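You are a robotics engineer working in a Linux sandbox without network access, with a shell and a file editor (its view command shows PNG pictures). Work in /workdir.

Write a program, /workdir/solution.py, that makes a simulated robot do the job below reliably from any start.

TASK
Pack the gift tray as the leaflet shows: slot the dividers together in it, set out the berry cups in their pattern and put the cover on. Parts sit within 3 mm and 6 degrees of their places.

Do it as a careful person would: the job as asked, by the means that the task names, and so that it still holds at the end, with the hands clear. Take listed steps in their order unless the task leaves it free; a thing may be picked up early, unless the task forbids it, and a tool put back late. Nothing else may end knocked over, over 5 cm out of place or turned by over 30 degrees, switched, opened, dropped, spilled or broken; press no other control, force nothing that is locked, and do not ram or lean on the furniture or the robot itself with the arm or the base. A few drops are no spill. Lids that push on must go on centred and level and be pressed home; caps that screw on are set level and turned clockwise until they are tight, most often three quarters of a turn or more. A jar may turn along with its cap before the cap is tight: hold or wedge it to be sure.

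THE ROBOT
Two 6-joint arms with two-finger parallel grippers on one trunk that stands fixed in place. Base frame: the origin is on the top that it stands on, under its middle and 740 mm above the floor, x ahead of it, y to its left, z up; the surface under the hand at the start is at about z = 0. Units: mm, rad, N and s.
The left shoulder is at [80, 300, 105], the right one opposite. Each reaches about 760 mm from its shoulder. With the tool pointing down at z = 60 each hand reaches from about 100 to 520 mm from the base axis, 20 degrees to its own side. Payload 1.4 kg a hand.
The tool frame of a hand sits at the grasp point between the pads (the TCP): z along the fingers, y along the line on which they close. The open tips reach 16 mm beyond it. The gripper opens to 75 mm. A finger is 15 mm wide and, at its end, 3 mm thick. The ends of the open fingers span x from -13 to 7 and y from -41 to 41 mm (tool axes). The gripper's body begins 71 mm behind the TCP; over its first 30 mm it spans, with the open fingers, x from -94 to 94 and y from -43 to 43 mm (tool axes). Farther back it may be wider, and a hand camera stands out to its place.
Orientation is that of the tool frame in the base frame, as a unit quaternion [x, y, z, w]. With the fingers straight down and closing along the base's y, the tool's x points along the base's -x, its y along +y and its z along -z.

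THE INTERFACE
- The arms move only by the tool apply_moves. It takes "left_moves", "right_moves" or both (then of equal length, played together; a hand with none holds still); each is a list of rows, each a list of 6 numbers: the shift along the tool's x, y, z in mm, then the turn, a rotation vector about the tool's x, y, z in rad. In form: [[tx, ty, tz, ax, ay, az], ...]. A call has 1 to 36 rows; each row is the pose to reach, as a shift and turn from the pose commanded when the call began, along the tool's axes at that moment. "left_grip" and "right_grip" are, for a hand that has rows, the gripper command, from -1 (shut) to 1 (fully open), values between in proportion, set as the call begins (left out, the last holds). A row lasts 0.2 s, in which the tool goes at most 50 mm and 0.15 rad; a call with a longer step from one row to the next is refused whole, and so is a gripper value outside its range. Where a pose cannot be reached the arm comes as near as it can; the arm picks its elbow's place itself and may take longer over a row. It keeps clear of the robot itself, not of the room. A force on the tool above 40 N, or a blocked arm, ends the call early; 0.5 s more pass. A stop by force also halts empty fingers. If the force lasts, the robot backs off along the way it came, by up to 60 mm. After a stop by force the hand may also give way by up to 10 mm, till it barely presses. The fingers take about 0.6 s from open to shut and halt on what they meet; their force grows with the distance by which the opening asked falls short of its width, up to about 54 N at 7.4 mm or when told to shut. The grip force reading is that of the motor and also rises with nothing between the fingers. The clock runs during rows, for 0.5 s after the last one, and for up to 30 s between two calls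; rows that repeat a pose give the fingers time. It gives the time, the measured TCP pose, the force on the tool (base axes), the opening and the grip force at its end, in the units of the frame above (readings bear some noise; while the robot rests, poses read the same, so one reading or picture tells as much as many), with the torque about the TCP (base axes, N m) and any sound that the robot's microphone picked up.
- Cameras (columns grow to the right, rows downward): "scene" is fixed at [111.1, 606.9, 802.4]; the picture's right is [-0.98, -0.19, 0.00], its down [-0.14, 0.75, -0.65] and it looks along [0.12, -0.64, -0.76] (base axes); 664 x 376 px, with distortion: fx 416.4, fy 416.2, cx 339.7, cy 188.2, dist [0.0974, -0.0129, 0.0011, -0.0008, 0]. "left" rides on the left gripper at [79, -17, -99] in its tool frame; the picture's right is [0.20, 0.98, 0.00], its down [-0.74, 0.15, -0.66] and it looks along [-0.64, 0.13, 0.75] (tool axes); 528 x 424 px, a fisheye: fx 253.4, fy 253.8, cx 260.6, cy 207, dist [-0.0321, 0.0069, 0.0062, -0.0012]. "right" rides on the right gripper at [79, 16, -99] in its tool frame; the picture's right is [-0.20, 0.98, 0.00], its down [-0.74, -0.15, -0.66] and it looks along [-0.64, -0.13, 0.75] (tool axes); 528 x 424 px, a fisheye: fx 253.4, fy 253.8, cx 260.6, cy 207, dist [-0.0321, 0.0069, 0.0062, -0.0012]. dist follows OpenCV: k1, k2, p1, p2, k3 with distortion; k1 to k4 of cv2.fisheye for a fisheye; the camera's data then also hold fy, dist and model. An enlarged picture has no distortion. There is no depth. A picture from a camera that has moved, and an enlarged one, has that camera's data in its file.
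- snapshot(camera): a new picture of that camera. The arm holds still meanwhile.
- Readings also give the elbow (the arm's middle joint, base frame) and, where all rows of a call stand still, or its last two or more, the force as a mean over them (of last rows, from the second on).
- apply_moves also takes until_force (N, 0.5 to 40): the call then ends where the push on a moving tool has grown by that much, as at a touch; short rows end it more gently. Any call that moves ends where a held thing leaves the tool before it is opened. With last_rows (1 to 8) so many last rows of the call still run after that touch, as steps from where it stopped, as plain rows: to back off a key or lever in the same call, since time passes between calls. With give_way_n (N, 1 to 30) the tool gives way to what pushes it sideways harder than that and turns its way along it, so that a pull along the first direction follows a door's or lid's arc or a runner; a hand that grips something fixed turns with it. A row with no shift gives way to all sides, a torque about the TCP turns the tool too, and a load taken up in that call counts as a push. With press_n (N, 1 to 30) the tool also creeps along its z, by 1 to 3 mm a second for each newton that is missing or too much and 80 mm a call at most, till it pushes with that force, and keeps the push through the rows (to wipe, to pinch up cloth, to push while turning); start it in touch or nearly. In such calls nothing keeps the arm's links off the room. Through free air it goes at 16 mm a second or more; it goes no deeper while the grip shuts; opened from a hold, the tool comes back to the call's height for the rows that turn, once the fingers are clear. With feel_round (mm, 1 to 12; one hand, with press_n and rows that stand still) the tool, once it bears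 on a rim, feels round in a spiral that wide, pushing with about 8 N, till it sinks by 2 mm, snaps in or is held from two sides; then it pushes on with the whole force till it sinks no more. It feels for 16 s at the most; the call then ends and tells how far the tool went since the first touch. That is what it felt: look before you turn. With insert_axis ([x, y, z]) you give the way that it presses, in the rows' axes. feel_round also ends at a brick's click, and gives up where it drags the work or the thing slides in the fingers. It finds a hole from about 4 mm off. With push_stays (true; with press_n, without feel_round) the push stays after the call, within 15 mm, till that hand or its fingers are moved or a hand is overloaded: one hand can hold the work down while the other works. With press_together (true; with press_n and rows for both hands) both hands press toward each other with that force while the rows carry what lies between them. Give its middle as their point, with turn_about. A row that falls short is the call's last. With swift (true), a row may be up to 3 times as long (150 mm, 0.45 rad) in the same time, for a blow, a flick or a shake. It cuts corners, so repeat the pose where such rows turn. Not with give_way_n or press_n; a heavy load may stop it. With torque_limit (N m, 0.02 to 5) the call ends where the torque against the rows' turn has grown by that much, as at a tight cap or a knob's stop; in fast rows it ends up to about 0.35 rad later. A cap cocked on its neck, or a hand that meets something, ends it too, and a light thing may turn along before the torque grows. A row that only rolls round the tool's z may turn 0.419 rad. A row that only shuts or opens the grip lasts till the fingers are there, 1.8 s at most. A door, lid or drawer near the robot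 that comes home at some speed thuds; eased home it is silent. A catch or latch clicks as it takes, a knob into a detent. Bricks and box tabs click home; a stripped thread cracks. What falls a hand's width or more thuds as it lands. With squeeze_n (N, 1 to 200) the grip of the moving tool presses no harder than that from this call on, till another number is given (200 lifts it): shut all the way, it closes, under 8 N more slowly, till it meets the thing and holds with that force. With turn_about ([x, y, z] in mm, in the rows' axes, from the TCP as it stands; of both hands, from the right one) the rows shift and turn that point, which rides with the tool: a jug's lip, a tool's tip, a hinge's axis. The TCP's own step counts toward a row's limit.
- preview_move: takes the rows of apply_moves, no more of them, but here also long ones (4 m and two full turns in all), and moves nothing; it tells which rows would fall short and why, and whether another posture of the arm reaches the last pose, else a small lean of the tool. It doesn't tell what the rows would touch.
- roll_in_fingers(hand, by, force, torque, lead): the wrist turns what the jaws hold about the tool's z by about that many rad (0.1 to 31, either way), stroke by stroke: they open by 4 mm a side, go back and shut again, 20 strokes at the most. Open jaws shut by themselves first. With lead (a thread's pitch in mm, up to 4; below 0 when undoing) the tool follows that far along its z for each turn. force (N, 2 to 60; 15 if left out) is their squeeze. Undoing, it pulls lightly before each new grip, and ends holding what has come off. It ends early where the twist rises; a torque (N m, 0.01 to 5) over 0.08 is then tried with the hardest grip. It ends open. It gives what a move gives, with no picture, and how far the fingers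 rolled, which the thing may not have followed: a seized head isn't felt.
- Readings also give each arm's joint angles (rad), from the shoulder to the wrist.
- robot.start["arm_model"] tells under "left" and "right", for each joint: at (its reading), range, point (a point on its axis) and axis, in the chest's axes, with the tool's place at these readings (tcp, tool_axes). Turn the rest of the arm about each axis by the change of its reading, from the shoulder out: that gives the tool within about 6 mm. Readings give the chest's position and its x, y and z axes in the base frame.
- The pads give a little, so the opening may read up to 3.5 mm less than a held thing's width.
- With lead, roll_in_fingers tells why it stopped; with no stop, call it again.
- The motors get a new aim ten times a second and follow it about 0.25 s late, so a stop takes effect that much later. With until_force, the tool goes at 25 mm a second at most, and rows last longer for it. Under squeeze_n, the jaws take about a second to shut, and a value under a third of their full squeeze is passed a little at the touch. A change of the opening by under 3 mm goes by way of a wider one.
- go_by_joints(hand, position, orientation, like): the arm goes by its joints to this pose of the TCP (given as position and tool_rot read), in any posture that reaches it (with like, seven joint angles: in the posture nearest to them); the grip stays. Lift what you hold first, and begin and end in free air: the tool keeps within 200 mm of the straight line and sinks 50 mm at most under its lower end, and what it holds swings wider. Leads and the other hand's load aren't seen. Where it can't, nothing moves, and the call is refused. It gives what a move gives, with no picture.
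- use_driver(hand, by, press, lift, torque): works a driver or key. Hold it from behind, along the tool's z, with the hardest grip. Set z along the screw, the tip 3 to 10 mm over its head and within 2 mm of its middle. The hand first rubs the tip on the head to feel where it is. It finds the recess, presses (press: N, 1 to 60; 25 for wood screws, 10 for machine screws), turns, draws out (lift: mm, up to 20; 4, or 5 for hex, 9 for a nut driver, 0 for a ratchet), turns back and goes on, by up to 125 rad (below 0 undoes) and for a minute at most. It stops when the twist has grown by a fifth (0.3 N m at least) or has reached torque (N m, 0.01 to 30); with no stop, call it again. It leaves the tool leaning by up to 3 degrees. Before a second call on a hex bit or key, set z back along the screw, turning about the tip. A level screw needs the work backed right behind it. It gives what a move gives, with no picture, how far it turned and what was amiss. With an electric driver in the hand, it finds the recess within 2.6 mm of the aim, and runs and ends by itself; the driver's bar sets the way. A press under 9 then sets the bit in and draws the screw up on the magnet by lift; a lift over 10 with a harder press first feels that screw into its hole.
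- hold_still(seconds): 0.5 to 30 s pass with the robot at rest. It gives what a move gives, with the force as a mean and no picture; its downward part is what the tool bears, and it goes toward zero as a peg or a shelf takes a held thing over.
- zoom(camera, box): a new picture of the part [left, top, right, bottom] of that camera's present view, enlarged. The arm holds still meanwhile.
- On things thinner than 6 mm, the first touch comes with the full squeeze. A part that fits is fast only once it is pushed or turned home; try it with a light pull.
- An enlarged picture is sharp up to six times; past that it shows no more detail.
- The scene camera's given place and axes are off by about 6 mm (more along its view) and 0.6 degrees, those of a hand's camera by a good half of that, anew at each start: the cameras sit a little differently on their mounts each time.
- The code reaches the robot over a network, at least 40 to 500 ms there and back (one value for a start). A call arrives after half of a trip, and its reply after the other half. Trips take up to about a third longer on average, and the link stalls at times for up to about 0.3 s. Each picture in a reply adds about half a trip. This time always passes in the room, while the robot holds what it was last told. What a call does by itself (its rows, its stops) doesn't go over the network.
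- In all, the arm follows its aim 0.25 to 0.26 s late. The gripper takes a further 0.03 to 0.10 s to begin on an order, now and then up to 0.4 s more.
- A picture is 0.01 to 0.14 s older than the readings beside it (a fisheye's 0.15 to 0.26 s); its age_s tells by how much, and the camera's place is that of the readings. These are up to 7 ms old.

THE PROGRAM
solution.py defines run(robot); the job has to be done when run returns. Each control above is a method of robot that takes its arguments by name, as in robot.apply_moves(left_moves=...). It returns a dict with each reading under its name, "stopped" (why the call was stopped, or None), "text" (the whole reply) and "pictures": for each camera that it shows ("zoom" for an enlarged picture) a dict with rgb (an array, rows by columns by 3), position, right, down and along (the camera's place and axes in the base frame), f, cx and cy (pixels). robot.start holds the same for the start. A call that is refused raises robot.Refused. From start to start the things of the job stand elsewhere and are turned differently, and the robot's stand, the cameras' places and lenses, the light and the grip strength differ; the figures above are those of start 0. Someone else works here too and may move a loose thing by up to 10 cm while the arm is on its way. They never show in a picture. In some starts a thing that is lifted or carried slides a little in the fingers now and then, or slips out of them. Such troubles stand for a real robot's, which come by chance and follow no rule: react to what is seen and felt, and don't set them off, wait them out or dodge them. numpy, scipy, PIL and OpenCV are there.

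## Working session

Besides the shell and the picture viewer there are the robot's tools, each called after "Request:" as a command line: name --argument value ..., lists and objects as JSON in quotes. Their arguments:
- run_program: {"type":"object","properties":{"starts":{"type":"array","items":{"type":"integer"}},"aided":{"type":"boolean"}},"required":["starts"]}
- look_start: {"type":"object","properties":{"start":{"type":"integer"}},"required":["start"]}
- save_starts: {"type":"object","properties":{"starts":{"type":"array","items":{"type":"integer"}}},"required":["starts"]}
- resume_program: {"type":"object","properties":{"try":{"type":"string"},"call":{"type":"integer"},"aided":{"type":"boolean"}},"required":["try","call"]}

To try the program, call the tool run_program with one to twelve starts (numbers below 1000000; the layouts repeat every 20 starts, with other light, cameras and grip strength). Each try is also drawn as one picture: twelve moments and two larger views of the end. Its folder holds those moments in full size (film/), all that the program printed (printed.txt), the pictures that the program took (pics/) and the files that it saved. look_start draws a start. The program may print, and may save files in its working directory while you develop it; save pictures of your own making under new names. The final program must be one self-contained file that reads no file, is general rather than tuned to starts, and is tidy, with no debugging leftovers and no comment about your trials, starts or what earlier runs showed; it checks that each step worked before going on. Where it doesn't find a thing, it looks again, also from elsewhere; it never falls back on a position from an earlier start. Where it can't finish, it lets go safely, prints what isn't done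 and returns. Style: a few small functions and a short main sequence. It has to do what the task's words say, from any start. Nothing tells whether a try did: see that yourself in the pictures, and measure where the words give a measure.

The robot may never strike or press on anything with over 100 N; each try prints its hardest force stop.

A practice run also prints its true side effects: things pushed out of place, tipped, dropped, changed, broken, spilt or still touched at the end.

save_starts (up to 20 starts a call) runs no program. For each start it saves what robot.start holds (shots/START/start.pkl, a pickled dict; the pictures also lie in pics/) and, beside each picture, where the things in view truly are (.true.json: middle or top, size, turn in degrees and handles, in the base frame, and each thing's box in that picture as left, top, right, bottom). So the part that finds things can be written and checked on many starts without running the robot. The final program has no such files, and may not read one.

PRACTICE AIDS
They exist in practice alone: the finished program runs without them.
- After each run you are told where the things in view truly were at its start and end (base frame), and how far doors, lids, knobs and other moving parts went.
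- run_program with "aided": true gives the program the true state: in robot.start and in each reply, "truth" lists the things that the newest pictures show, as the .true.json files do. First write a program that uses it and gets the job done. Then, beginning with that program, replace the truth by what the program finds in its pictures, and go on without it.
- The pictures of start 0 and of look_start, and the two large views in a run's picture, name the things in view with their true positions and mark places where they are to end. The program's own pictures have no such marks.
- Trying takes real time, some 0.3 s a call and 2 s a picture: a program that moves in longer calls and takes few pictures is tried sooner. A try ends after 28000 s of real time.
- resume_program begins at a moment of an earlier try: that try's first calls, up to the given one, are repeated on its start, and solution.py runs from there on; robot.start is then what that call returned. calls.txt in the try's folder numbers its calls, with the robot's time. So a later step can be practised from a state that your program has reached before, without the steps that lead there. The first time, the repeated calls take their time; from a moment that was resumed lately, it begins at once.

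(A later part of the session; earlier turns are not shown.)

```bash
cd /workdir; cat src/d_parts.py
```

```text
# ---------------------------------------------------------------- finding the parts

COMPASS = np.stack([np.cos(np.arange(48) * np.pi / 24), np.sin(np.arange(48) * np.pi / 24)], -1)
BERRY_Z, STEM_Z, COVER_TOP = 35.0, 48.5, 65.0


def ground(x, y):
    """The height of what a thing stands on there."""
    on_board = (x > BOARD[0][0]) & (x < BOARD[1][0]) & (abs(y) < BOARD[1][1])
    return np.where(np.maximum(abs(x), abs(y)) < 87, FLOOR_Z, on_board * BOARD_Z)


class Stem:
    """The red spot among a berry's leaves."""

    def point(self, seen):
        """The middle of what shows of it: from the side, that lies lower."""
        return 0, 0, STEM_Z - 4.8 - 6.3 * seen[:3, 2] @ unit(moved(seen, [(0, 0, STEM_Z)])[0])

    def find(self, picture, seen):
        """Its pixel, near where it is expected, or None."""
        point = moved(seen, [self.point(seen)])[0]
        around = plane(np.arange(-24, 24.1, 0.5), np.arange(-24, 24.1, 0.5), 0)[..., :2]
        pixels = (picture.pixels(point) + around * picture.focal[0] / norm(point)).astype(np.float32)
        logs, labels = np.log(cv2.remap(picture.rgb, pixels, None, cv2.INTER_CUBIC).clip(0) + 4), picture.labels_at(pixels)
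        red, leaves = logs[..., 0] - logs[..., 1], (labels == LEAF).astype(np.float32)
        spot = cv2.GaussianBlur(red, (0, 0), 2.4) - cv2.GaussianBlur(red, (0, 0), 8)
        score = spot * (labels > 0) * (norm(around, axis=-1) < 14) * np.minimum(cv2.GaussianBlur(leaves, (0, 0), 12) / 0.08, 1)
        peak = np.unravel_index(score.argmax(), score.shape)
        weights = np.maximum(spot - spot[peak] / 2, 0) * (norm(around - around[peak], axis=-1) < 5)
        return np.tensordot(weights, pixels, 2) / weights.sum() if score[peak] > 0.15 else None

    def matches(self, picture, seen, reach):
        pixel = self.find(picture, seen)
        return NO_MATCHES if pixel is None else (np.tile(self.point(seen), (60, 1)), np.tile(np.eye(2), (30, 1)), np.tile(pixel, 30), 60)


class CupShape(Outlined):
    """A paper cup and its berry: two convex bodies, given by the heights and radii of rings."""
    by_light = 0.5
    RINGS = [[(0, 15.8), (4, 16.7), (9, 17.8), (13, 18.7), (18, 19.8), (22, 20.7)],
             [(22, 16.1), (28, 17.5), (35, 18.1), (41, 17.5), (44.5, 15), (47, 9.5)]]
    POINTS = np.array([[(*r * way, h) for h, r in body for way in COMPASS] for body in RINGS])

    def __init__(self, colour):
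        self.colour = colour

    def extents(self, picture, seen):
        """For each body, point and direction in the picture: how far out the point lies."""
        return picture.pixels(moved(seen, self.POINTS)) @ COMPASS.T

    def outline(self, picture, seen):
        extents = self.extents(picture, seen)
        body, way = np.nonzero(extents.max(1) > extents.max(1)[::-1] - 1)
        points = self.POINTS[body, extents.argmax(1)[body, way]]
        keep = picture.labels_at(picture.pixels(moved(seen, points))) > 0
        return points[keep], COMPASS[way[keep]], np.full(keep.sum(), self.colour), np.full(keep.sum(), TEAL | WOOD)

    def match(self, picture, place):
        """How well the colours bear out a cup in this pose, and the picture's weight."""
        seen = inv(picture.camera) @ place
        middle, calyx = moved(seen, [(0, 0, 22), (0, 0, STEM_Z)])
        scale = picture.focal[0] / norm(middle)
        pixels = picture.pixels(middle) + plane(range(-38, 39, 2), range(-38, 39, 2), 0).reshape(-1, 3)[:, :2] * scale
        labels = picture.labels_at(pixels)
        inside = ((pixels @ COMPASS.T)[:, None] <= self.extents(picture, seen).max(1)).all(2).any(1)
        leafy = norm(pixels - picture.pixels(calyx), axis=1) < 13 * scale
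        ours, leaves = (labels & self.colour > 0) | (labels & (LEAF | RED) > 0) & leafy, labels == LEAF
        overlap = (ours & inside).sum() / (((ours | inside) & (labels > 0) & ~(leafy & ~ours)).sum() + 1)
        facing = np.clip(-seen[:3, 2] @ unit(calyx), 0, 0.5)
        return (overlap + ((leaves & leafy).sum() - (leaves & inside & ~leafy).sum() - 25 * facing * (labels[leafy] > 0).mean()).clip(-15, 15) / 100,
                (labels[inside] > 0).mean() ** 4 * scale ** 2)


def on_side(tilt):
    return pose((0, 0, 20)) @ about("y", tilt) @ pose((0, 0, -22))


def cup_poses(x, y):
    """How a cup with its middle over this spot may rest: upright, or on its side in any direction."""
    level = pose((x, y, ground(x, y)))
    return [level] + [level @ about("z", yaw) @ on_side(tilt) for tilt in (100, 78) for yaw in range(0, 360, 30)]


def measure_cup(pictures, cup, guesses):
    """The best of these poses after fitting each to the nearest clear picture: its match by colour and by stem, and the pose."""
    shape = cup.shapes[0]
    views = sorted(pictures, key=lambda picture: -shape.match(picture, guesses[0])[1])[:3]
    results = []
    for guess in guesses:
        cov = spread((8, 8, 0.1), 0.03 if lean(guess) < 5 else (0.5, 0.5, 15))
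        place, shares = fit_pose(views[:1], cup.shapes, guess, pose(moved(guess, [(0, 0, 22)])[0]), cov, (12, 6, 3, 2))
        scores, weights = np.array([shape.match(picture, place) for picture in views]).T
        results.append((scores @ weights / (weights.sum() + 0.1), shares[1], place))
    return max(results, key=lambda result: result[0] + 0.1 * result[1])


def cup_spots(pictures, colour):
    """Spots of a cup's size and colour, best first."""
    grid = plane(range(-240, 340, 4), range(-560, 600, 4), 22)
    grid[..., 2] += ground(grid[..., 0], grid[..., 1])
    votes, weight = np.zeros(grid.shape[:2]), 0.15
    for picture in pictures:
        seen = moved(inv(picture.camera), grid)
        pixels, scale = picture.pixels(seen), picture.focal[0] / norm(seen, axis=-1)
        sums = cv2.integral((picture.labels & colour > 0) * np.uint8(1) | (picture.labels == LEAF))
        shares = []
        for half in (13, 42):
            (u0, v0), (u1, v1) = (np.moveaxis(np.clip(pixels + s * (half * scale[..., None] + 1), 0, picture.labels.shape[::-1]), -1, 0).astype(int) for s in (-1, 1))
            shares.append((sums[v1, u1] - sums[v0, u1] - sums[v1, u0] + sums[v0, u0]) / np.maximum((u1 - u0) * (v1 - v0), 1))
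        trust = (picture.labels_at(pixels) > 0) * scale ** 3
        votes, weight = votes + trust * (shares[0] - shares[1]), weight + trust
    votes = cv2.blur(votes / weight, (3, 3))
    peaks = (votes == cv2.dilate(votes, np.ones((15, 15)))) & (votes > 0.2)
    return grid[peaks][np.argsort(-votes[peaks])]


RIBBONS = Boxes([((-92, -8, COVER_TOP - 0.3), (92, 8, COVER_TOP), RIBBON), ((-8, -92, COVER_TOP - 0.3), (8, 92, COVER_TOP), RIBBON)],
                ANY & ~RIBBON & ~PINK)


def flat_spot(pictures, colour, height, pattern):
    """A thing's pose on the board, roughly: where its colour, at this height, forms a square pattern."""
    grid = plane(range(-250, 420, 3), range(-600, 600, 3), height)
    labels = np.array([p.labels_on(grid) for p in pictures])
    trust = (labels > 0) * np.array([(200 / norm(grid - p.camera[:3, 3], axis=-1)) ** 3 for p in pictures])
    score, place = best_match(grid, [((labels == colour) * trust).sum(0) / (trust.sum(0) + 0.02)],
                              lambda x, y: [pattern(*np.sort([abs(x), abs(y)], 0))], 48, range(-44, 45, 4))
    return place if score > 150 else None


def strip_line(pictures, colour, near):
    """The pose of a divider's middle line, roughly: along the points over the mat that show its colour from several sides."""
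    grid, votes = np.array([plane(*(np.arange(-180, 181, 3) + near[:2, None]), z) for z in range(13, 80, 3)]), 0
    for picture in pictures:
        eye, pixels = picture.camera[:3, 3], picture.pixels(moved(inv(picture.camera), grid))
        behind = eye + (grid - eye) * (eye[2] - BOARD_Z) / (eye[2] - grid[..., 2:])
        labels = np.bitwise_or.reduce([picture.labels_at(pixels + step) for step in 2 * COMPASS[::12]])
        labels *= ((behind > np.add(MAT[0], 6)) & (behind < np.subtract(MAT[1], 6)))[..., :2].all(-1)
        votes = votes + np.where(labels & colour, 1, -1.0 * (labels > 0))
    filled = (votes >= 2) & (grid[..., 2] > ground(grid[..., 0], grid[..., 1]))
    score, place = best_match(grid[0], [(votes * filled).max(0)], lambda x, y: [1.0 * (abs(x) < 84) * (abs(y) < 5)], 30, range(0, 180, 3))
    if score > 60:
        points = moved(inv(place), grid[filled])
        points = points[(abs(points[:, :2]) < (84, 20)).all(1)]
        (yaw, rise), middle = np.polyfit(points[:, 0], points[:, 1:], 1)
        return place @ pose((0, *middle), (0, -np.arctan(rise), yaw))


def slot_contrast(pictures, place, heights):
    """How clearly slots show between these heights of a divider."""
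    points = np.array([plane(np.arange(-7, 7.1, 0.5) + x, [0], z)[:, 0] for x in (-PITCH / 2, PITCH / 2) for z in np.linspace(*heights, 5)])
    total = 0
    for picture in pictures:
        pixels = picture.pixels(moved(inv(picture.camera) @ place, points)).astype(np.float32)
        across = cv2.remap(picture.rgb, pixels, None, cv2.INTER_LINEAR).reshape(2, 5, -1, 3).mean(1)
        dips = norm(across[:, 7:-7] - (across[:, :-14] + across[:, 14:]) / 2, axis=-1)
        total += dips.max(1) @ (picture.labels_at(pixels) > 0).reshape(2, -1).all(1)
    return total


class Grip:
    """A way to hold a part: tool poses in its frame and what speaks against each. The openings are those to approach with,
    the least and the most when held, and to let go with; slip is how it may come to sit differently in the fingers.
    The ground may stop the tips short by give, and the part may be rocked lengthwise by sway as it goes in or out."""

    def __init__(self, poses, costs, openings, squeeze, slip, give=0, sway=0):
        self.poses, self.costs, self.squeeze, self.slip, self.give, self.sway = poses, costs(poses), squeeze, slip, give, sway
        self.wide, self.least, self.most, self.loose = openings


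class Part:
    """A part and where it is believed to be; its frame is at the middle of its underside.

    BULK: blocks that fill it. TURNS: the turns that leave it the same. GRIP: how it is usually held.
    STAGES: heights above its place where it is lined up, and how closely. TOLERANCE: how far off it may end.
    DRIFT: how it may lie differently. SLIDES: how it may slide far in the fingers. SURE: a match that leaves no doubt.
    HEADINGS: the ways it may stand. LYING: how it may lie on its side.
    """
    SURE, SLIDES, HEADINGS = 0.4, [pose((0, 0, 10)), *turns("y", (-15, 15, -35, 35))], turns("z", [0])

    def __init__(self, name, shapes, place):
        self.name, self.shapes, self.place = name, shapes, place
        self.in_hand, self.lost, self.packed, self.failed_grips = None, place is None, False, []

    def blocks(self):
        return [] if self.place is None else [(self.place @ frame, half, rounding) for frame, half, rounding in self.BULK]

    def balls(self, place):
        """Balls (x, y, z, radius) that fill it in this pose."""
        return np.array([(*point, rounding) for frame, half, rounding in self.BULK for point in moved(
            place @ frame, list(itertools.product(*(np.linspace(-h, h, int(h / 15) + 1 + (h > 0)) for h in half))))])

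    def fitted(self, picture):
        """Its pose as a picture has it, and how well that matches."""
        place, shares = fit_pose([picture], self.shapes, self.place, self.place, self.DRIFT, (10, 6, 3, 2))
        return place, shares[0]

    def measure(self, picture, least=None):
        """Corrects its place by a picture. Tells whether the match is sure, or at least as good as asked."""
        place, match = self.fitted(picture)
        if match > self.SURE:
            self.place = place
        return match > (least or self.SURE)

    def measure_in_hand(self, picture, tool, slip):
        """Corrects how it sits in the fingers."""
        pads = tool @ pose((0, 0, 8))
        for k, slide in enumerate([np.eye(4), *self.SLIDES]):
            guess = pads @ slide @ inv(pads) @ tool @ self.in_hand
            place, shares = fit_pose([picture], self.shapes, guess, pads, slip, (20, 10, 6, 3, 2))
            if max(shares) > (0.72 if k else 0.35):
                self.in_hand = inv(tool) @ place
            if max(shares) > (0.72 if k else 0.6):
                break
        self.place = tool @ self.in_hand

    def leeway(self):
        """Turns that closing fingers may give it."""
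        return [np.eye(4)]

    def miss(self, goal):
        """How far it is from a pose; 1 is as far as is tolerated."""
        return norm(vector6(inv(goal @ self.TURNS) @ self.place) / self.TOLERANCE, axis=1).min()


class Tray(Part):
    BULK, DRIFT = [block(*box) for box in TRAY], spread((0.6, 0.6, 0.01), (0.003, 0.003, 0.25))

    def __init__(self):
        super().__init__("tray", [Boxes([(*box, PURPLE) for box in TRAY], TEAL | WOOD)], np.eye(4))

    def spot(self, pictures):
        return flat_spot(pictures, PURPLE, 25, lambda across, along: np.select([along < 75, along < 97, along < 120], [0, 1, -1.0]))

    def covers(self, poses):
        """Which of these poses lie in or over the tray."""
        return abs((inv(self.place) @ poses)[..., :2, 3]).max(-1) < 80

    def holds(self, part):
        return part.place is not None and part.in_hand is None and self.covers(part.place)


class Strip(Part):
    BULK, TURNS, HEADINGS = [block((-83, 0, 1), (83, 0, 27), 1)], turns("z", (0, 180)), turns("z", (0, 45, 90, 135))
    LYING = pose((0, 14, 7)) @ about("x", 90) @ TURNS
    GRIP = Grip(pairs([pose((x, 0, z)) for x in (-50, -35, -20, -8, 4, 20, 35, 50) for z in (21, 24)],
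                      DOWN @ turns("y", (-22, -11, 0, 15)) @ pose((0, 0, -10))),
                lambda poses: abs(poses[:, 0, 3] + 8) / 8 + poses[:, 2, 3] / 3,
                (14, 0.3, 3, 9), 25, spread((3, 0.3, 2), (0.3, 3, 0.4)), sway=2)
    BY_EDGES = Grip(pairs(pose([(x, -5, 14) for x in (-64, -46, -12, 12, 46, 64)]) @ about("x", 90),
                          pairs(turns("z", (0, 180)), turns("y", (-15, 0, 15))) @ pose((0, 0, -16))),
                    lambda poses: 30 * abs(poses[:, 0, 2]) + abs(abs(poses[:, 0, 3]) - 52) / 3,
                    (40, 22, 31, 40), 10, spread((3, 0.3, 2), (5, 3, 0.4)), give=7)
    HOVER, STAGES, LEVER, TOLERANCE = 35, [(32, 1.2)], 85, (10, 2.4, 4.5, 0.12, 0.035, 0.03)
    DRIFT = spread((1.5, 1.5, 1.0), (0.6, 0.7, 1.5))

    def __init__(self, name, colour, holder):
        super().__init__(name, [Boxes([((-84.5, -1, 0), (84.5, 1, 28), colour | PINK)], TEAL | PURPLE, 0.3)], pose((*holder, BOARD_Z)) @ about("z", 90))
        self.colour = colour

    def leeway(self):
        """If it leans, the fingers may come more upright than it is."""
        angle = min(np.degrees(np.arcsin(abs(self.place[2, 1:3]).min())), 25)
        return pose((0, 0, 17)) @ turns("x", (0, -angle, angle) if angle > 8 else [0]) @ pose((0, 0, -17))

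    def find(self, whole, known):
        """Finds it near where it was, beside the known blocks, however it stands or lies. If it lies, its slots tell which edge is its top."""
        pictures = [picture.without(known) for picture in whole]
        line, middle = strip_line(pictures, self.colour, self.place[:3, 3]), pose((0, 0, 14))
        guesses = [self.place @ middle, *([] if line is None else line @ turns("x", range(-60, 91, 30)))]
        self.place, shares = fit_pose(pictures, self.shapes, self.place, self.place, self.DRIFT, (10, 6, 3, 2))
        if sorted(shares)[-2] < 0.58:
            self.place, shares = max((fit_pose(pictures, self.shapes, guess @ inv(middle), guess, spread((12, 6, 6), (15, 4, 3)), (20, 12, 6, 3, 2))
                                      for guess in guesses), key=lambda result: sum(result[1]))
        self.lost = sorted(shares)[-2] < self.SURE
        slots_up = slot_contrast(whole, self.place, (17, 25)) > slot_contrast(whole, self.place, (3, 11))
        if lean(self.place) > 135 or lean(self.place) > 45 and slots_up != (self.colour == GOLD):
            self.place = self.place @ middle @ about("x", 180) @ inv(middle)


class Cup(Part):
    BULK, TURNS = [block((0, 0, 20), (0, 0, 31), 20)], turns("z", range(0, 360, 15))
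    LYING = on_side(100) @ turns("z", (0, 180))
    GRIP = Grip(pairs(pose((0, 0, BERRY_Z)) @ DOWN @ turns("y", range(-130, 131, 10)), pose([(0, 0, -7), (0, 0, -11)])),
                lambda poses: np.tile([0, 3.0], len(poses) // 2) + 15 * np.maximum(poses[:, 2, 2], 0),
                (58, 30, 43, 46), 10, spread((0.7, 0.3, 1.5), (2.5, 0.7, 0.3)))
    BY_ENDS = Grip(pose((0, 0, 23.5)) @ about("x", 90) @ turns("z", (0, 180)) @ pose((0, 0, -9)), lambda poses: 10, (68, 40, 54, 62), 10, GRIP.slip)
    HOVER, STAGES, LEVER, TOLERANCE = 52, [(52, 5), (5, 1.3)], 30, (2, 2, 4, 0.08, 0.08, 10)
    SURE, SLIDES = 0.6, []

    def __init__(self, name, colour):
        super().__init__(name, [CupShape(colour), Stem()], None)

    def fitted(self, picture):
        """A slanting look tells little of how far away the cup stands."""
        by_colour, by_stem, place = measure_cup([picture], self, [self.place])
        sight = unit(moved(place, [(0, 0, BERRY_Z)])[0] - picture.camera[:3, 3]) * (1, 1, 0)
        place[:3, 3] -= sight * (sight @ (place - self.place)[:3, 3]) * norm(sight) ** 6
        return place, max(by_colour + 0.15 * (norm((place - self.place)[:3, 3]) < 5), by_stem)


class Cover(Part):
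    BULK, TURNS = [block((-92, -92, 0), (92, 92, COVER_TOP)), block((0, 0, 70), (0, 0, 70), 20)], turns("z", range(0, 360, 90))
    GRIP = Grip(pairs(turns("z", range(0, 360, 30)), pose((0, 0, COVER_TOP + 10)) @ DOWN @ turns("y", (-30, -15, 0)) @ pose((0, 0, -10))),
                lambda poses: 0, (60, 22, 44, 56), 30, spread((3, 1, 3), (2, 4, 3)))
    HOVER, STAGES, LEVER, TOLERANCE = 57, [(57, 4), (34, 1.5), (6, 1.5)], 90, (2.2, 2.2, 4, 0.04, 0.04, 0.05)
    DRIFT = spread((6, 6, 1), (2, 2, 4))

    def __init__(self):
        super().__init__("cover", [RIBBONS], None)

    def fitted(self, picture):
        """It may also lie aslant on other things."""
        place, match = super().fitted(picture)
        if match < 0.7:
            aslant, shares = fit_pose([picture], self.shapes, self.place, self.place, spread(20, 10), (40, 20, 10, 6, 3, 2))
            if shares[0] > match + 0.1:
                return aslant, shares[0]
        return place, match

    def spot(self, pictures):
        place = flat_spot(pictures, RIBBON, BOARD_Z + COVER_TOP, lambda across, along: (along < 92) * np.select([across < 9, across < 30], [1, -0.3]))
        return None if place is None else raised(place, BOARD_Z)
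```

```bash
cd /workdir; sed -n 1,270p src/f_steps.py
```

```text
# ---------------------------------------------------------------- looking for the parts

def look_over(bench, arm_spots, heading):
    """Pictures of these places, each by the given arm."""
    return [bench.view(arm, spot, heading + 2.1 * k) for k, (arm, spot) in enumerate(arm_spots)]


def survey(bench, heading):
    """Pictures of the whole table. Each arm begins with the tray, which corrects it."""
    spots = np.array([(x, y) for y in (360, 180, 0, -180, -360) for x in (-110, 160)])
    return look_over(bench, [(arm, spot) for arm in bench.arms
                             for spot in [(0, 0)] + [s for s in spots if bench.nearest_arm(s) is arm]], heading)


def find_cups(bench, pictures, cups):
    """Gives lost cups of one colour the best places in the pictures that nothing else explains."""
    taken = FURNITURE[2:] + bench.robot_blocks(bench.arms[0]) + bench.others(None)
    spots = [spot for spot in cup_spots(pictures, cups[0].shapes[0].colour) if depth_to(taken, spot) > 10]
    found = sorted((measure_cup(pictures, cups[0], cup_poses(*spot[:2])) for spot in spots[:len(cups) + 3]), key=lambda result: -result[0])
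    for cup, (by_colour, by_stem, place) in zip(cups, found):
        if by_colour + 0.15 * by_stem > 0.58:
            cup.place, cup.lost = place, False


def find_flat(pictures, part):
    """Finds the tray or the cover."""
    place = part.spot(pictures)
    if place is not None:
        part.place = place
        nearest = sorted(pictures, key=lambda p: norm(p.pixels(moved(inv(p.camera), part.balls(place)[:, :3]).mean(0)) - p.centre * (1, 0.6)))
        part.lost = not any(part.measure(picture) for picture in nearest[:3])


def find_lost(bench, pictures):
    if bench.tray.lost:
        found = Tray()
        found.DRIFT = spread((4, 4, 0.01), (0.003, 0.003, 3))
        find_flat(pictures, found)
        bench.move_tray(found.place)
    for part in bench.parts:
        if part.lost and isinstance(part, Cover):
            find_flat(pictures, part)
        elif part.lost and isinstance(part, Strip):
            nearest = sorted(pictures, key=lambda picture: norm((picture.camera - part.place)[:3, 3]))
            part.find(nearest[:4], FURNITURE[2:-3] + bench.others(part))
    for colour in (PINK, WHITE, DARK):
        cups = [part for part in bench.parts if part.lost and isinstance(part, Cup) and part.shapes[0].colour == colour]
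        if cups:
            find_cups(bench, pictures, cups)


def search(bench):
    """Looks for whatever is lost near where it was, and then all over the table."""
    for attempt in range(5):
        lost = [part for part in [bench.tray, *bench.parts] if part.lost]
        if not lost:
            return
        if attempt < 2 and lost[0].place is not None:
            spot = lost[0].place[:3, 3]
            find_lost(bench, look_over(bench, [(bench.nearest_arm(spot), spot)] * 3, attempt))
        elif attempt < 4:
            find_lost(bench, survey(bench, attempt))
    raise Failed(f"the {lost[0].name} was not found")


def check_around(bench, arm, part, wary):
    """Measures a part, and if wary its neighbours, in a new picture. Fails if one of them has been moved."""
    picture, before = bench.look(arm), part.place
    part.lost = not part.measure(picture) and not arm.partner.load
    for other in bench.parts if wary else []:
        near = depth_to(other.blocks(), before[:3, 3]) < 170 and not bench.tray.holds(other)
        if other is not part and near and not isinstance(other, Strip) and bench.in_view(picture, other):
            other.lost = not other.measure(picture, 0.18)
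    if any(other.lost for other in bench.parts) or norm(gap(part.place, before) * np.repeat([1, 40], 3)) > 12:
        raise Failed("something has been moved")


# ---------------------------------------------------------------- planning

class Goals:
    """Poses, in the tray's frame, where a part may be set down, and what speaks against each."""

    def __init__(self, poses, costs=0.0, most=1000):
        costs = costs + np.zeros(len(poses))
        best = np.argsort(costs, kind="stable")[:min(most, np.isfinite(costs).sum())]
        self.poses, self.costs = poses[best], costs[best]


def reach_costs(bench, arm, part, tools, width, blocks):
    """What speaks against each tool pose, coming from above; infinite where it is out of reach or would touch."""
    costs, down = np.full(len(tools), np.inf), np.flatnonzero(tools[:, 2, 2] < -0.55)
    if len(down):
        low, short = arm.solve(tools[down])
        down, low = down[short < 0.5], low[short < 0.5]
    if len(down):
        high, short = arm.solve(backed(tools[down], part.HOVER), low)
        postures = np.array([low, high])
        room = bench.room(arm, postures.reshape(-1, 6), blocks, width).reshape(2, -1).min(0)
        spare = np.minimum(postures - arm.limits[0], arm.limits[1] - postures).min((0, 2))
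        costs[down] = np.where((room > 0.5) & (short < 0.5), 30 / np.clip(room, 0.5, 20) + 25 * (1 + tools[down, 2, 2]) + 0.3 / (spare + 0.05), np.inf)
    return costs


def from_above(bench, tools):
    """Which tool poses point down enough to set a part down. In the tray the hand stays nearly upright, so that its camera sees the work."""
    return tools[..., 2, 2] < np.where(bench.tray.covers(tools) & (tools[..., 2, 3] < 110), -0.92, -0.55)


def goal_costs(bench, arm, part, goals, grip, grasp):
    """What speaks against each goal, for a part that is held so."""
    tools = bench.tray.place @ goals.poses @ grasp
    return reach_costs(bench, arm, part, tools, grip.loose, bench.obstacles(arm, part)) + goals.costs + 100 * ~from_above(bench, tools)


def move_costs(bench, arm, part, starts, goals, grip):
    """For each start pose and grasp: what speaks against gripping the part so and bringing it to the best of the goals."""
    picks, puts = starts[:, None] @ grip.poses, bench.tray.place @ goals.poses[:, None] @ grip.poses
    costs, usable = np.full(picks.shape[:2], np.inf), from_above(bench, puts).any(0)
    blocks = bench.obstacles(arm, part, grip.give) + bench.arm_blocks(arm.partner, bench.waiting(arm.partner))
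    costs[:, usable] = reach_costs(bench, arm, part, picks[:, usable].reshape(-1, 4, 4), grip.wide, blocks).reshape(len(starts), -1)
    for k in np.flatnonzero(np.isfinite(costs.min(0))):
        costs[:, k] += goal_costs(bench, arm, part, goals, grip, grip.poses[k]).min()
    slant = np.maximum(0.5 - picks[..., 2, :3] @ unit(arm.lens[:3, 3]), 0)
    tried = sum(norm(gap(picks, tool) * np.repeat([1, 40], 3), axis=-1) < 14 for tool in part.failed_grips)
    return costs + grip.costs + 20 * slant + 25 * tried


class Move:
    """The best way to bring a part to one of some goals: the arm, the part's turn, the grasp and how the part then sits.
    With onward goals, the other hand takes it over and brings it there."""

    def __init__(self, bench, part, goals, grip=None, arms=None, onward=None):
        self.part, self.goals, self.grip, self.onward = part, goals, grip or part.GRIP, onward
        arms, leeway = arms or bench.arms, part.leeway()
        costs = np.array([[move_costs(bench, arm, part, part.place @ part.TURNS @ roll, goals, self.grip) + 4 * bool(k)
                           for k, roll in enumerate(leeway)] for arm in arms])
        arm, roll, turn, grasp = np.unravel_index(costs.argmin(), costs.shape)
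        self.cost, self.arm, self.turn = costs.min(), arms[arm], part.TURNS[turn]
        self.grasp, self.in_hand = leeway[roll] @ self.grip.poses[grasp], inv(self.grip.poses[grasp])


def onward_costs(bench, part, poses, goals, arms=None):
    """What speaks against a further move from each of these poses, given in groups that look alike, to the goals."""
    costs = [move_costs(bench, arm, part, bench.tray.place @ poses.reshape(-1, 4, 4), goals, part.GRIP) for arm in arms or bench.arms]
    return 15 + np.reshape(costs, (len(costs), len(poses), -1)).min((0, 2))


def room_at(bench, part, poses):
    """How far the part would be from all other things, in each of these poses."""
    balls = part.balls(np.eye(4))
    return (depth_to(bench.obstacles(bench.arms[0], part)[2:], moved(poses, balls[:, :3])) - balls[:, 3]).min(1)


def resting_places(bench, part, near, shun=(0, 0, 1000)):
    """Free and level spots where a part can wait, near one place and well away from another. Dividers show only on the mat."""
    spots, balls = plane(range(-165, 300, 45), range(-540, 541, 45), 0).reshape(-1, 3), part.balls(np.eye(4))
    spots[:, 2] = ground(spots[:, 0], spots[:, 1])
    poses = pairs(pose(spots[spots[:, 2] >= BOARD_Z * isinstance(part, Strip)]), part.HEADINGS)
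    spots, points, room = poses[:, :3, 3], moved(poses, balls[:, :3]), room_at(bench, part, poses)
    level = np.all([ground(points[..., 0] + x, points[..., 1] + y) == spots[:, 2:] for x, y in COMPASS[6::12] * (balls[0, 3] * 2 + 5)], (0, 2))
    reach = np.min([abs(norm(spots - arm.shoulder(), axis=1) - 300) for arm in bench.arms], 0)
    costs = 300 / np.clip(room, 1, 60) + (reach + norm(spots - near, axis=1)) / 50
    free = level & (room > 12) & (norm(points - shun, axis=-1).min(1) > 125)
    return Goals(inv(bench.tray.place) @ poses, np.where(free, costs, np.inf), 10 + 4 * len(part.HEADINGS))


def varied(goals, changes, costs=0.0):
    """Each goal with each of these changes."""
    return Goals(pairs(goals.poses, changes), (goals.costs[:, None] + costs + np.zeros(len(changes))).ravel())


def some_turns(part):
    return part.TURNS[::len(part.TURNS) // 12 or 1]


def choices(bench, part, goal):
    """Moves that get a part toward its goal, simplest first."""
    yield Move(bench, part, goal)
    upright, here = lean(part.place) < 45, part.place[:3, 3]
    middle = np.mean([arm.shoulder() for arm in bench.arms], 0) + (200, 0, 0)
    spots = resting_places(bench, part, middle if isinstance(part, Strip) else (here + bench.tray.place[:3, 3]) / 2)
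    onward = np.minimum(onward_costs(bench, part, spots.poses[:, None] @ some_turns(part), goal), np.inf if upright else 60)
    spots = varied(Goals(spots.poses, spots.costs + onward), some_turns(part))
    if upright:
        yield Move(bench, part, spots)
    else:
        yield from passing(bench, part, middle, spots) if isinstance(part, Strip) else righting(bench, part, spots)
    for other in bench.parts:
        if other is not part and not other.packed and not isinstance(other, Strip) and depth_to(other.blocks(), here) < 100:
            yield Move(bench, other, aside(bench, other, here))


def passing(bench, strip, middle, spots):
    """Moves for a divider that lies flat: one hand lifts it by its edges and holds it out aslant, and the other stands it up."""
    between = pose(middle * (1, 1, 0) + list(itertools.product((-30, 30), (-70, 0, 70), (70, 100))))
    for arm, yaw in zip(bench.arms, (0, 180)):
        poses = pairs(between, turns("z", range(yaw - 40, yaw + 41, 20)) @ about("x", 45))
        poses = inv(bench.tray.place) @ poses[room_at(bench, strip, poses) > 15]
        goals = Goals(poses, onward_costs(bench, strip, poses[:, None] @ strip.TURNS, spots, [arm.partner]), 20)
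        yield Move(bench, strip, goals, strip.BY_EDGES, [arm], spots)


def righting(bench, cup, spots):
    """Moves for a cup on its side: stand it up, if need be leaning a little, as it rights itself; or lay it where that is easier."""
    tilts = np.array([0, -10, 10, -20, 20])
    upright = varied(spots, [raised(about("y", tilt), 16 * abs(np.sin(np.radians(tilt)))) for tilt in tilts], tilts ** 2 / 40)
    yield Move(bench, cup, upright)
    lying = spots.poses[:, None] @ cup.LYING
    lying = varied(Goals(lying[:, 0], onward_costs(bench, cup, lying, upright)), turns("z", (0, 180)))
    yield Move(bench, cup, lying)
    yield Move(bench, cup, varied(lying, turns("z", (90,))), cup.BY_ENDS)


def aside(bench, part, shun=(0, 0, 1000)):
    """Goals that only get a part out of the way, as it stands or lies."""
    spots = varied(resting_places(bench, part, part.place[:3, 3], shun), some_turns(part), 150)
    return spots if lean(part.place) < 40 else varied(spots, part.LYING)


def next_move(bench, part, goal):
    """The move to make next; stray cups in the tray come first."""
    for other in bench.parts:
        if isinstance(other, Cup) and other is not part and not other.packed and bench.tray.holds(other):
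            return Move(bench, other, aside(bench, other))
    moves = []
    for move in choices(bench, part, goal):
        moves.append(move)
        if min(move.cost for move in moves) < 45 * len(moves):
            break
    return min(moves, key=lambda move: move.cost)


# ---------------------------------------------------------------- picking and placing

def check_grip(arm):
    """Fails if the opening shows that the part is not in the hand."""
    part = arm.load
    part.place = arm.tool @ part.in_hand
    if not arm.hold.least < arm.width < arm.hold.most:
        part.lost, part.in_hand, arm.load = True, None, None
        arm.grip(arm.hold.loose)
        raise Failed(f"the {part.name} is not in the hand")


def watch(bench, arm):
    """Checks that the part is still in the hand, and by a picture how it sits there."""
    check_grip(arm)
    arm.load.measure_in_hand(bench.look(arm), arm.tool, arm.hold.slip)


def sway(bench, arm):
    """The shift by which the held part is rocked, which is done only in the tray."""
    return arm.hold.sway * arm.load.place[:3, 0] * bench.tray.covers(arm.load.place)


def lift(bench, arm, height):
    """Lifts the held part. If the tray hangs on it, both are set down again."""
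    start, rocking, inside = arm.tool, sway(bench, arm), arm.load.place[2, 3] < RIM_Z - 5
    arm.glide(raised(start, height), 4 if rocking.any() else 10, rocking)
    watch(bench, arm)
    if rocking.any() and inside and bench.tray.lost:
        arm.glide(raised(start, -10), 4, rocking)
        arm.load.lost = True
        let_go(arm)
        raise Failed("the tray comes along")


def approach(bench, move, wary):
```

```bash
cd /workdir; sed -n 271,520p src/f_steps.py
```

```text
    """Brings the open hand down on a part while looking at it."""
    arm, part, grasp, give = move.arm, move.part, move.grasp, move.grip.give
    above = backed(part.place @ grasp, max(125 - (part.place @ grasp)[2, 3], 45))
    bench.travel(arm, arm.solve(above[None])[0][0])
    for height, within in ((32, 4), (17, 1.5)):
        check_around(bench, arm, part, wary)
        if bench.room(arm, arm.solve((part.place @ grasp)[None])[0], bench.obstacles(arm, part, give)) < -1.5:
            raise Failed(f"something is in the way of the {part.name}")
        arm.settle(backed(part.place @ grasp, height + give), within)
    if not arm.settle(backed(part.place @ grasp, give), 1.2, part.LEVER):
        part.failed_grips.append(part.place @ grasp)
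        arm.glide(backed(arm.tool, 50))
        raise Failed(f"the hand does not get to the {part.name}")
    if give:
        arm.glide(backed(arm.tool, -give))


def pick(bench, move, wary):
    """Grips a part and lifts it. If the other hand holds it, that one lets go."""
    arm, part = move.arm, move.part
    if np.isinf(move.cost):
        part.lost = not arm.partner.load
        raise Failed(f"no hand can reach the {part.name}")
    part.place = part.place @ move.turn
    bench.use(arm)
    arm.grip(move.grip.wide)
    approach(bench, move, wary)
    arm.grip(0, move.grip.squeeze)
    if not move.grip.least < arm.width < move.grip.most:
        part.failed_grips.append(arm.tool)
        part.lost = not arm.partner.load
        arm.grip(move.grip.wide)
        arm.glide(backed(arm.tool, 50))
        raise Failed(f"the fingers have missed the {part.name}")
    if arm.partner.load:
        let_go(arm.partner)
    arm.load, arm.hold, part.in_hand = part, move.grip, move.in_hand
    part.in_hand[[0, 2], 3] = (inv(arm.tool) @ part.place)[[0, 2], 3]
    bench.use(arm)
    lift(bench, arm, part.HOVER)


def carry(bench, arm, goals):
    """Carries the held part to above the handiest goal, and returns that."""
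    part = arm.load
    costs = goal_costs(bench, arm, part, goals, arm.hold, inv(part.in_hand))
    if np.isinf(costs).all():
        raise Failed(f"the {part.name} can't be set down as it is held")
    goal = goals.poses[costs.argmin()]
    bench.use(arm)
    bench.travel(arm, arm.solve(raised(bench.tray.place @ goal @ inv(part.in_hand), part.HOVER)[None])[0][0])
    check_grip(arm)
    return goal


def hand_over(bench, move):
    """Has the other hand take over. Returns the move that this hand has to finish."""
    move.arm.settle(bench.tray.place @ carry(bench, move.arm, move.goals) @ inv(move.part.in_hand), 3)
    watch(bench, move.arm)
    onward = Move(bench, move.part, move.onward, arms=[move.arm.partner])
    pick(bench, onward, False)
    return onward


def align(bench, arm, goal, within):
    """Brings the held part to a pose in the tray's frame, by eye. Tells whether it is near."""
    part = arm.load
    for _ in range(4):
        arm.settle(bench.tray.place @ goal @ inv(part.in_hand), 0.75 * within, part.LEVER)
        watch(bench, arm)
        miss = arm.off_by(bench.tray.place @ goal @ inv(part.in_hand), part.LEVER)
        if miss < within or bench.tray.lost:
            break
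    return miss < 3 * within and not bench.tray.lost


def thread(bench, arm, goal):
    """Lowers a divider's ends past the rim. Tells whether they are in. If an end catches, it starts anew, a little away from that end."""
    part = arm.load
    for _ in range(4):
        arm.glide(bench.tray.place @ raised(goal, 26) @ inv(part.in_hand), 2.5)
        arm.glide(bench.tray.place @ raised(goal, 19) @ inv(part.in_hand), 2, sway(bench, arm))
        watch(bench, arm)
        if part.place[2, 3] < goal[2, 3] + 22.5 and abs(part.place[2, 0]) < 0.025:
            return True
        goal = goal @ pose((-0.6 * np.sign(part.place[2, 0]), 0, 0))
        if not align(bench, arm, raised(goal, part.STAGES[-1][0]), part.STAGES[-1][1]):
            break
    return False


def lower(bench, arm, goal):
    """Lowers the held part to a pose in the tray's frame. Tells whether it has got there."""
    part = arm.load
    if not all(align(bench, arm, raised(goal, height), within) for height, within in part.STAGES):
        return False
    if sway(bench, arm).any() and not thread(bench, arm, goal):
        return False
    seat = bench.tray.place @ goal @ inv(part.in_hand)
    for depth in (1, 5, 14):
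        if not arm.glide(raised(seat, -depth), 2.5, sway(bench, arm)) or arm.tool[2, 3] < seat[2, 3] + 1 + depth / 2:
            break
    if depth > 1:
        arm.glide(arm.tool)
    check_grip(arm)
    return part.miss(bench.tray.place @ goal) < 2.5


def let_go(arm):
    part = arm.load
    arm.grip(arm.hold.loose)
    arm.load = part.in_hand = None
    arm.glide(backed(arm.tool, part.HOVER))


def put(bench, arm, goals):
    """Sets the held part down at the handiest goal, lets go and looks where it has come to rest."""
    part = arm.load
    for _ in range(4):
        goal = carry(bench, arm, goals)
        if lower(bench, arm, goal):
            break
        lift(bench, arm, max(goal[2, 3] + part.HOVER - part.place[2, 3], 5))
        search(bench)
    else:
        raise Failed(f"the {part.name} does not go home")
    let_go(arm)
    part.place = bench.tray.place @ goal
    if 5 < lean(goal) < 45:
        part.place = cup_poses(*part.place[:2, 3])[0]
    part.lost = not part.measure(bench.look(arm))


def free_hands(bench):
    """Sets down whatever a hand still holds, at a resting place or else right below."""
    for arm in bench.arms:
        try:
            if arm.load:
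                put(bench, arm, aside(bench, arm.load))
        except Failed:
            if arm.load:
                arm.load.lost = True
                arm.glide(raised(arm.tool, FLOOR_Z - arm.load.balls(arm.load.place)[:, 2].min()), 5)
                let_go(arm)


def handiest(bench, name, goal, begun):
    """The part of this name that is at the goal already, or else the one begun with, or the loose one that is easiest to bring there."""
    parts = [part for part in bench.parts if part.name == name]
    there = [part for part in parts if norm((bench.tray.place @ goal - part.place)[:3, 3]) < 20]
    loose = (part for part in parts if not part.packed)
    return there[0] if there else begun or min(loose, key=lambda part: Move(bench, part, Goals(goal @ part.TURNS)).cost)


def fit_in(bench, name, goal):
    """Brings a part of this name to a place in the tray."""
    part, wary = None, True
    for _ in range(12):
        search(bench)
        part = handiest(bench, name, goal, part)
        part.packed = part.miss(bench.tray.place @ goal) < 1
        if part.packed:
            return
        move = next_move(bench, part, Goals(goal @ part.TURNS))
        try:
            pick(bench, move, wary)
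            if move.onward:
                move = hand_over(bench, move)
            put(bench, move.arm, move.goals)
        except Failed:
            wary = False
            free_hands(bench)
    raise Failed(f"the {name} is not in its place")


def inspect(bench, jobs):
    """Looks at the tray from two sides. Tells whether each of these parts is at its place."""
    names, spot = [name for name, _ in jobs], bench.tray.place[:3, 3]
    pictures = look_over(bench, [(bench.nearest_arm(spot), spot)] * 2, 0.1)
    for part in bench.parts:
        if part.packed and part.name in names:
            part.lost = not any([part.measure(picture) for picture in pictures])
            part.packed = not part.lost and min(part.miss(bench.tray.place @ goal) for name, goal in jobs if name == part.name) < 1.2
    return sum(part.packed for part in bench.parts if part.name in names) == len(jobs)


def pack(bench, jobs):
    """Does one step of the leaflet, till all of it is seen to be right."""
    for _ in range(3):
        for name, goal in jobs:
            fit_in(bench, name, goal)
        if inspect(bench, jobs):
            return
    raise Failed(f"a {jobs[-1][0]} does not stay in its place")


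# ---------------------------------------------------------------- the job

def places(name, cells, yaw=0):
    """Goals in the tray's frame, from positions counted in cells."""
    return [(name, pose((x * PITCH, y * PITCH, FLOOR_Z)) @ about("z", yaw)) for x, y in cells]


LEAFLET_STEPS = {
    "gold dividers": places("gold divider", [(0.5, 0), (-0.5, 0)], 90),
    "white dividers": places("white divider", [(0, 0.5), (0, -0.5)]),
    "berry cups": (places("dark cup", [(0, 0)]) + places("white cup", [(0, 1), (1, 0), (-1, 0), (0, -1)])
                   + places("pink cup", [(1, 1), (-1, 1), (1, -1), (-1, -1)])),
    "cover": places("cover", [(0, 0)])}


def find_board(robot):
    """The board's pose in the base frame. If the first pictures don't show it, the hands turn to look from elsewhere."""
    pictures, arms = list(robot.start["pictures"].values()), [Arm(robot, side, np.eye(4)) for side in SIDES]
    for turn in (0.3, 0.6, -0.3, None):
        board = find_tray([Picture(data) for data in pictures])
        if board is not None:
            return board
        if turn is not None:
            for arm, other, sign in zip(arms, arms[::-1], (1, -1)):
                arm.partner = other
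                arm.follow([np.array([sign * turn, *FOLDED])])
            pictures = [robot.snapshot(camera=camera)["pictures"][camera] for camera in ("scene", *SIDES)]
    raise Failed("the tray was not found")


def set_up(robot):
    """Finds the board, corrects the arms and finds the parts."""
    strips = [Strip("gold divider", GOLD, at) for at in HOLDERS[:2]] + [Strip("white divider", WHITE, at) for at in HOLDERS[2:]]
    cups = [Cup("dark cup", DARK)] + [Cup(name, colour) for name, colour in [("white cup", WHITE), ("pink cup", PINK)] * 4]
    bench = Bench(robot, inv(find_board(robot)), [*strips, Cover(), *cups])
    find_lost(bench, survey(bench, 0.0))
    return bench


def run(robot):
    bench, to_do = None, dict(LEAFLET_STEPS)
    try:
        bench = set_up(robot)
        for step, jobs in LEAFLET_STEPS.items():
            pack(bench, jobs)
            del to_do[step]
    except (Failed, robot.Refused) as trouble:
        print(f"Not done: {', '.join(to_do)} ({trouble}).")
    if bench:
        free_hands(bench)
        for arm in bench.arms:
            bench.use(arm)
```

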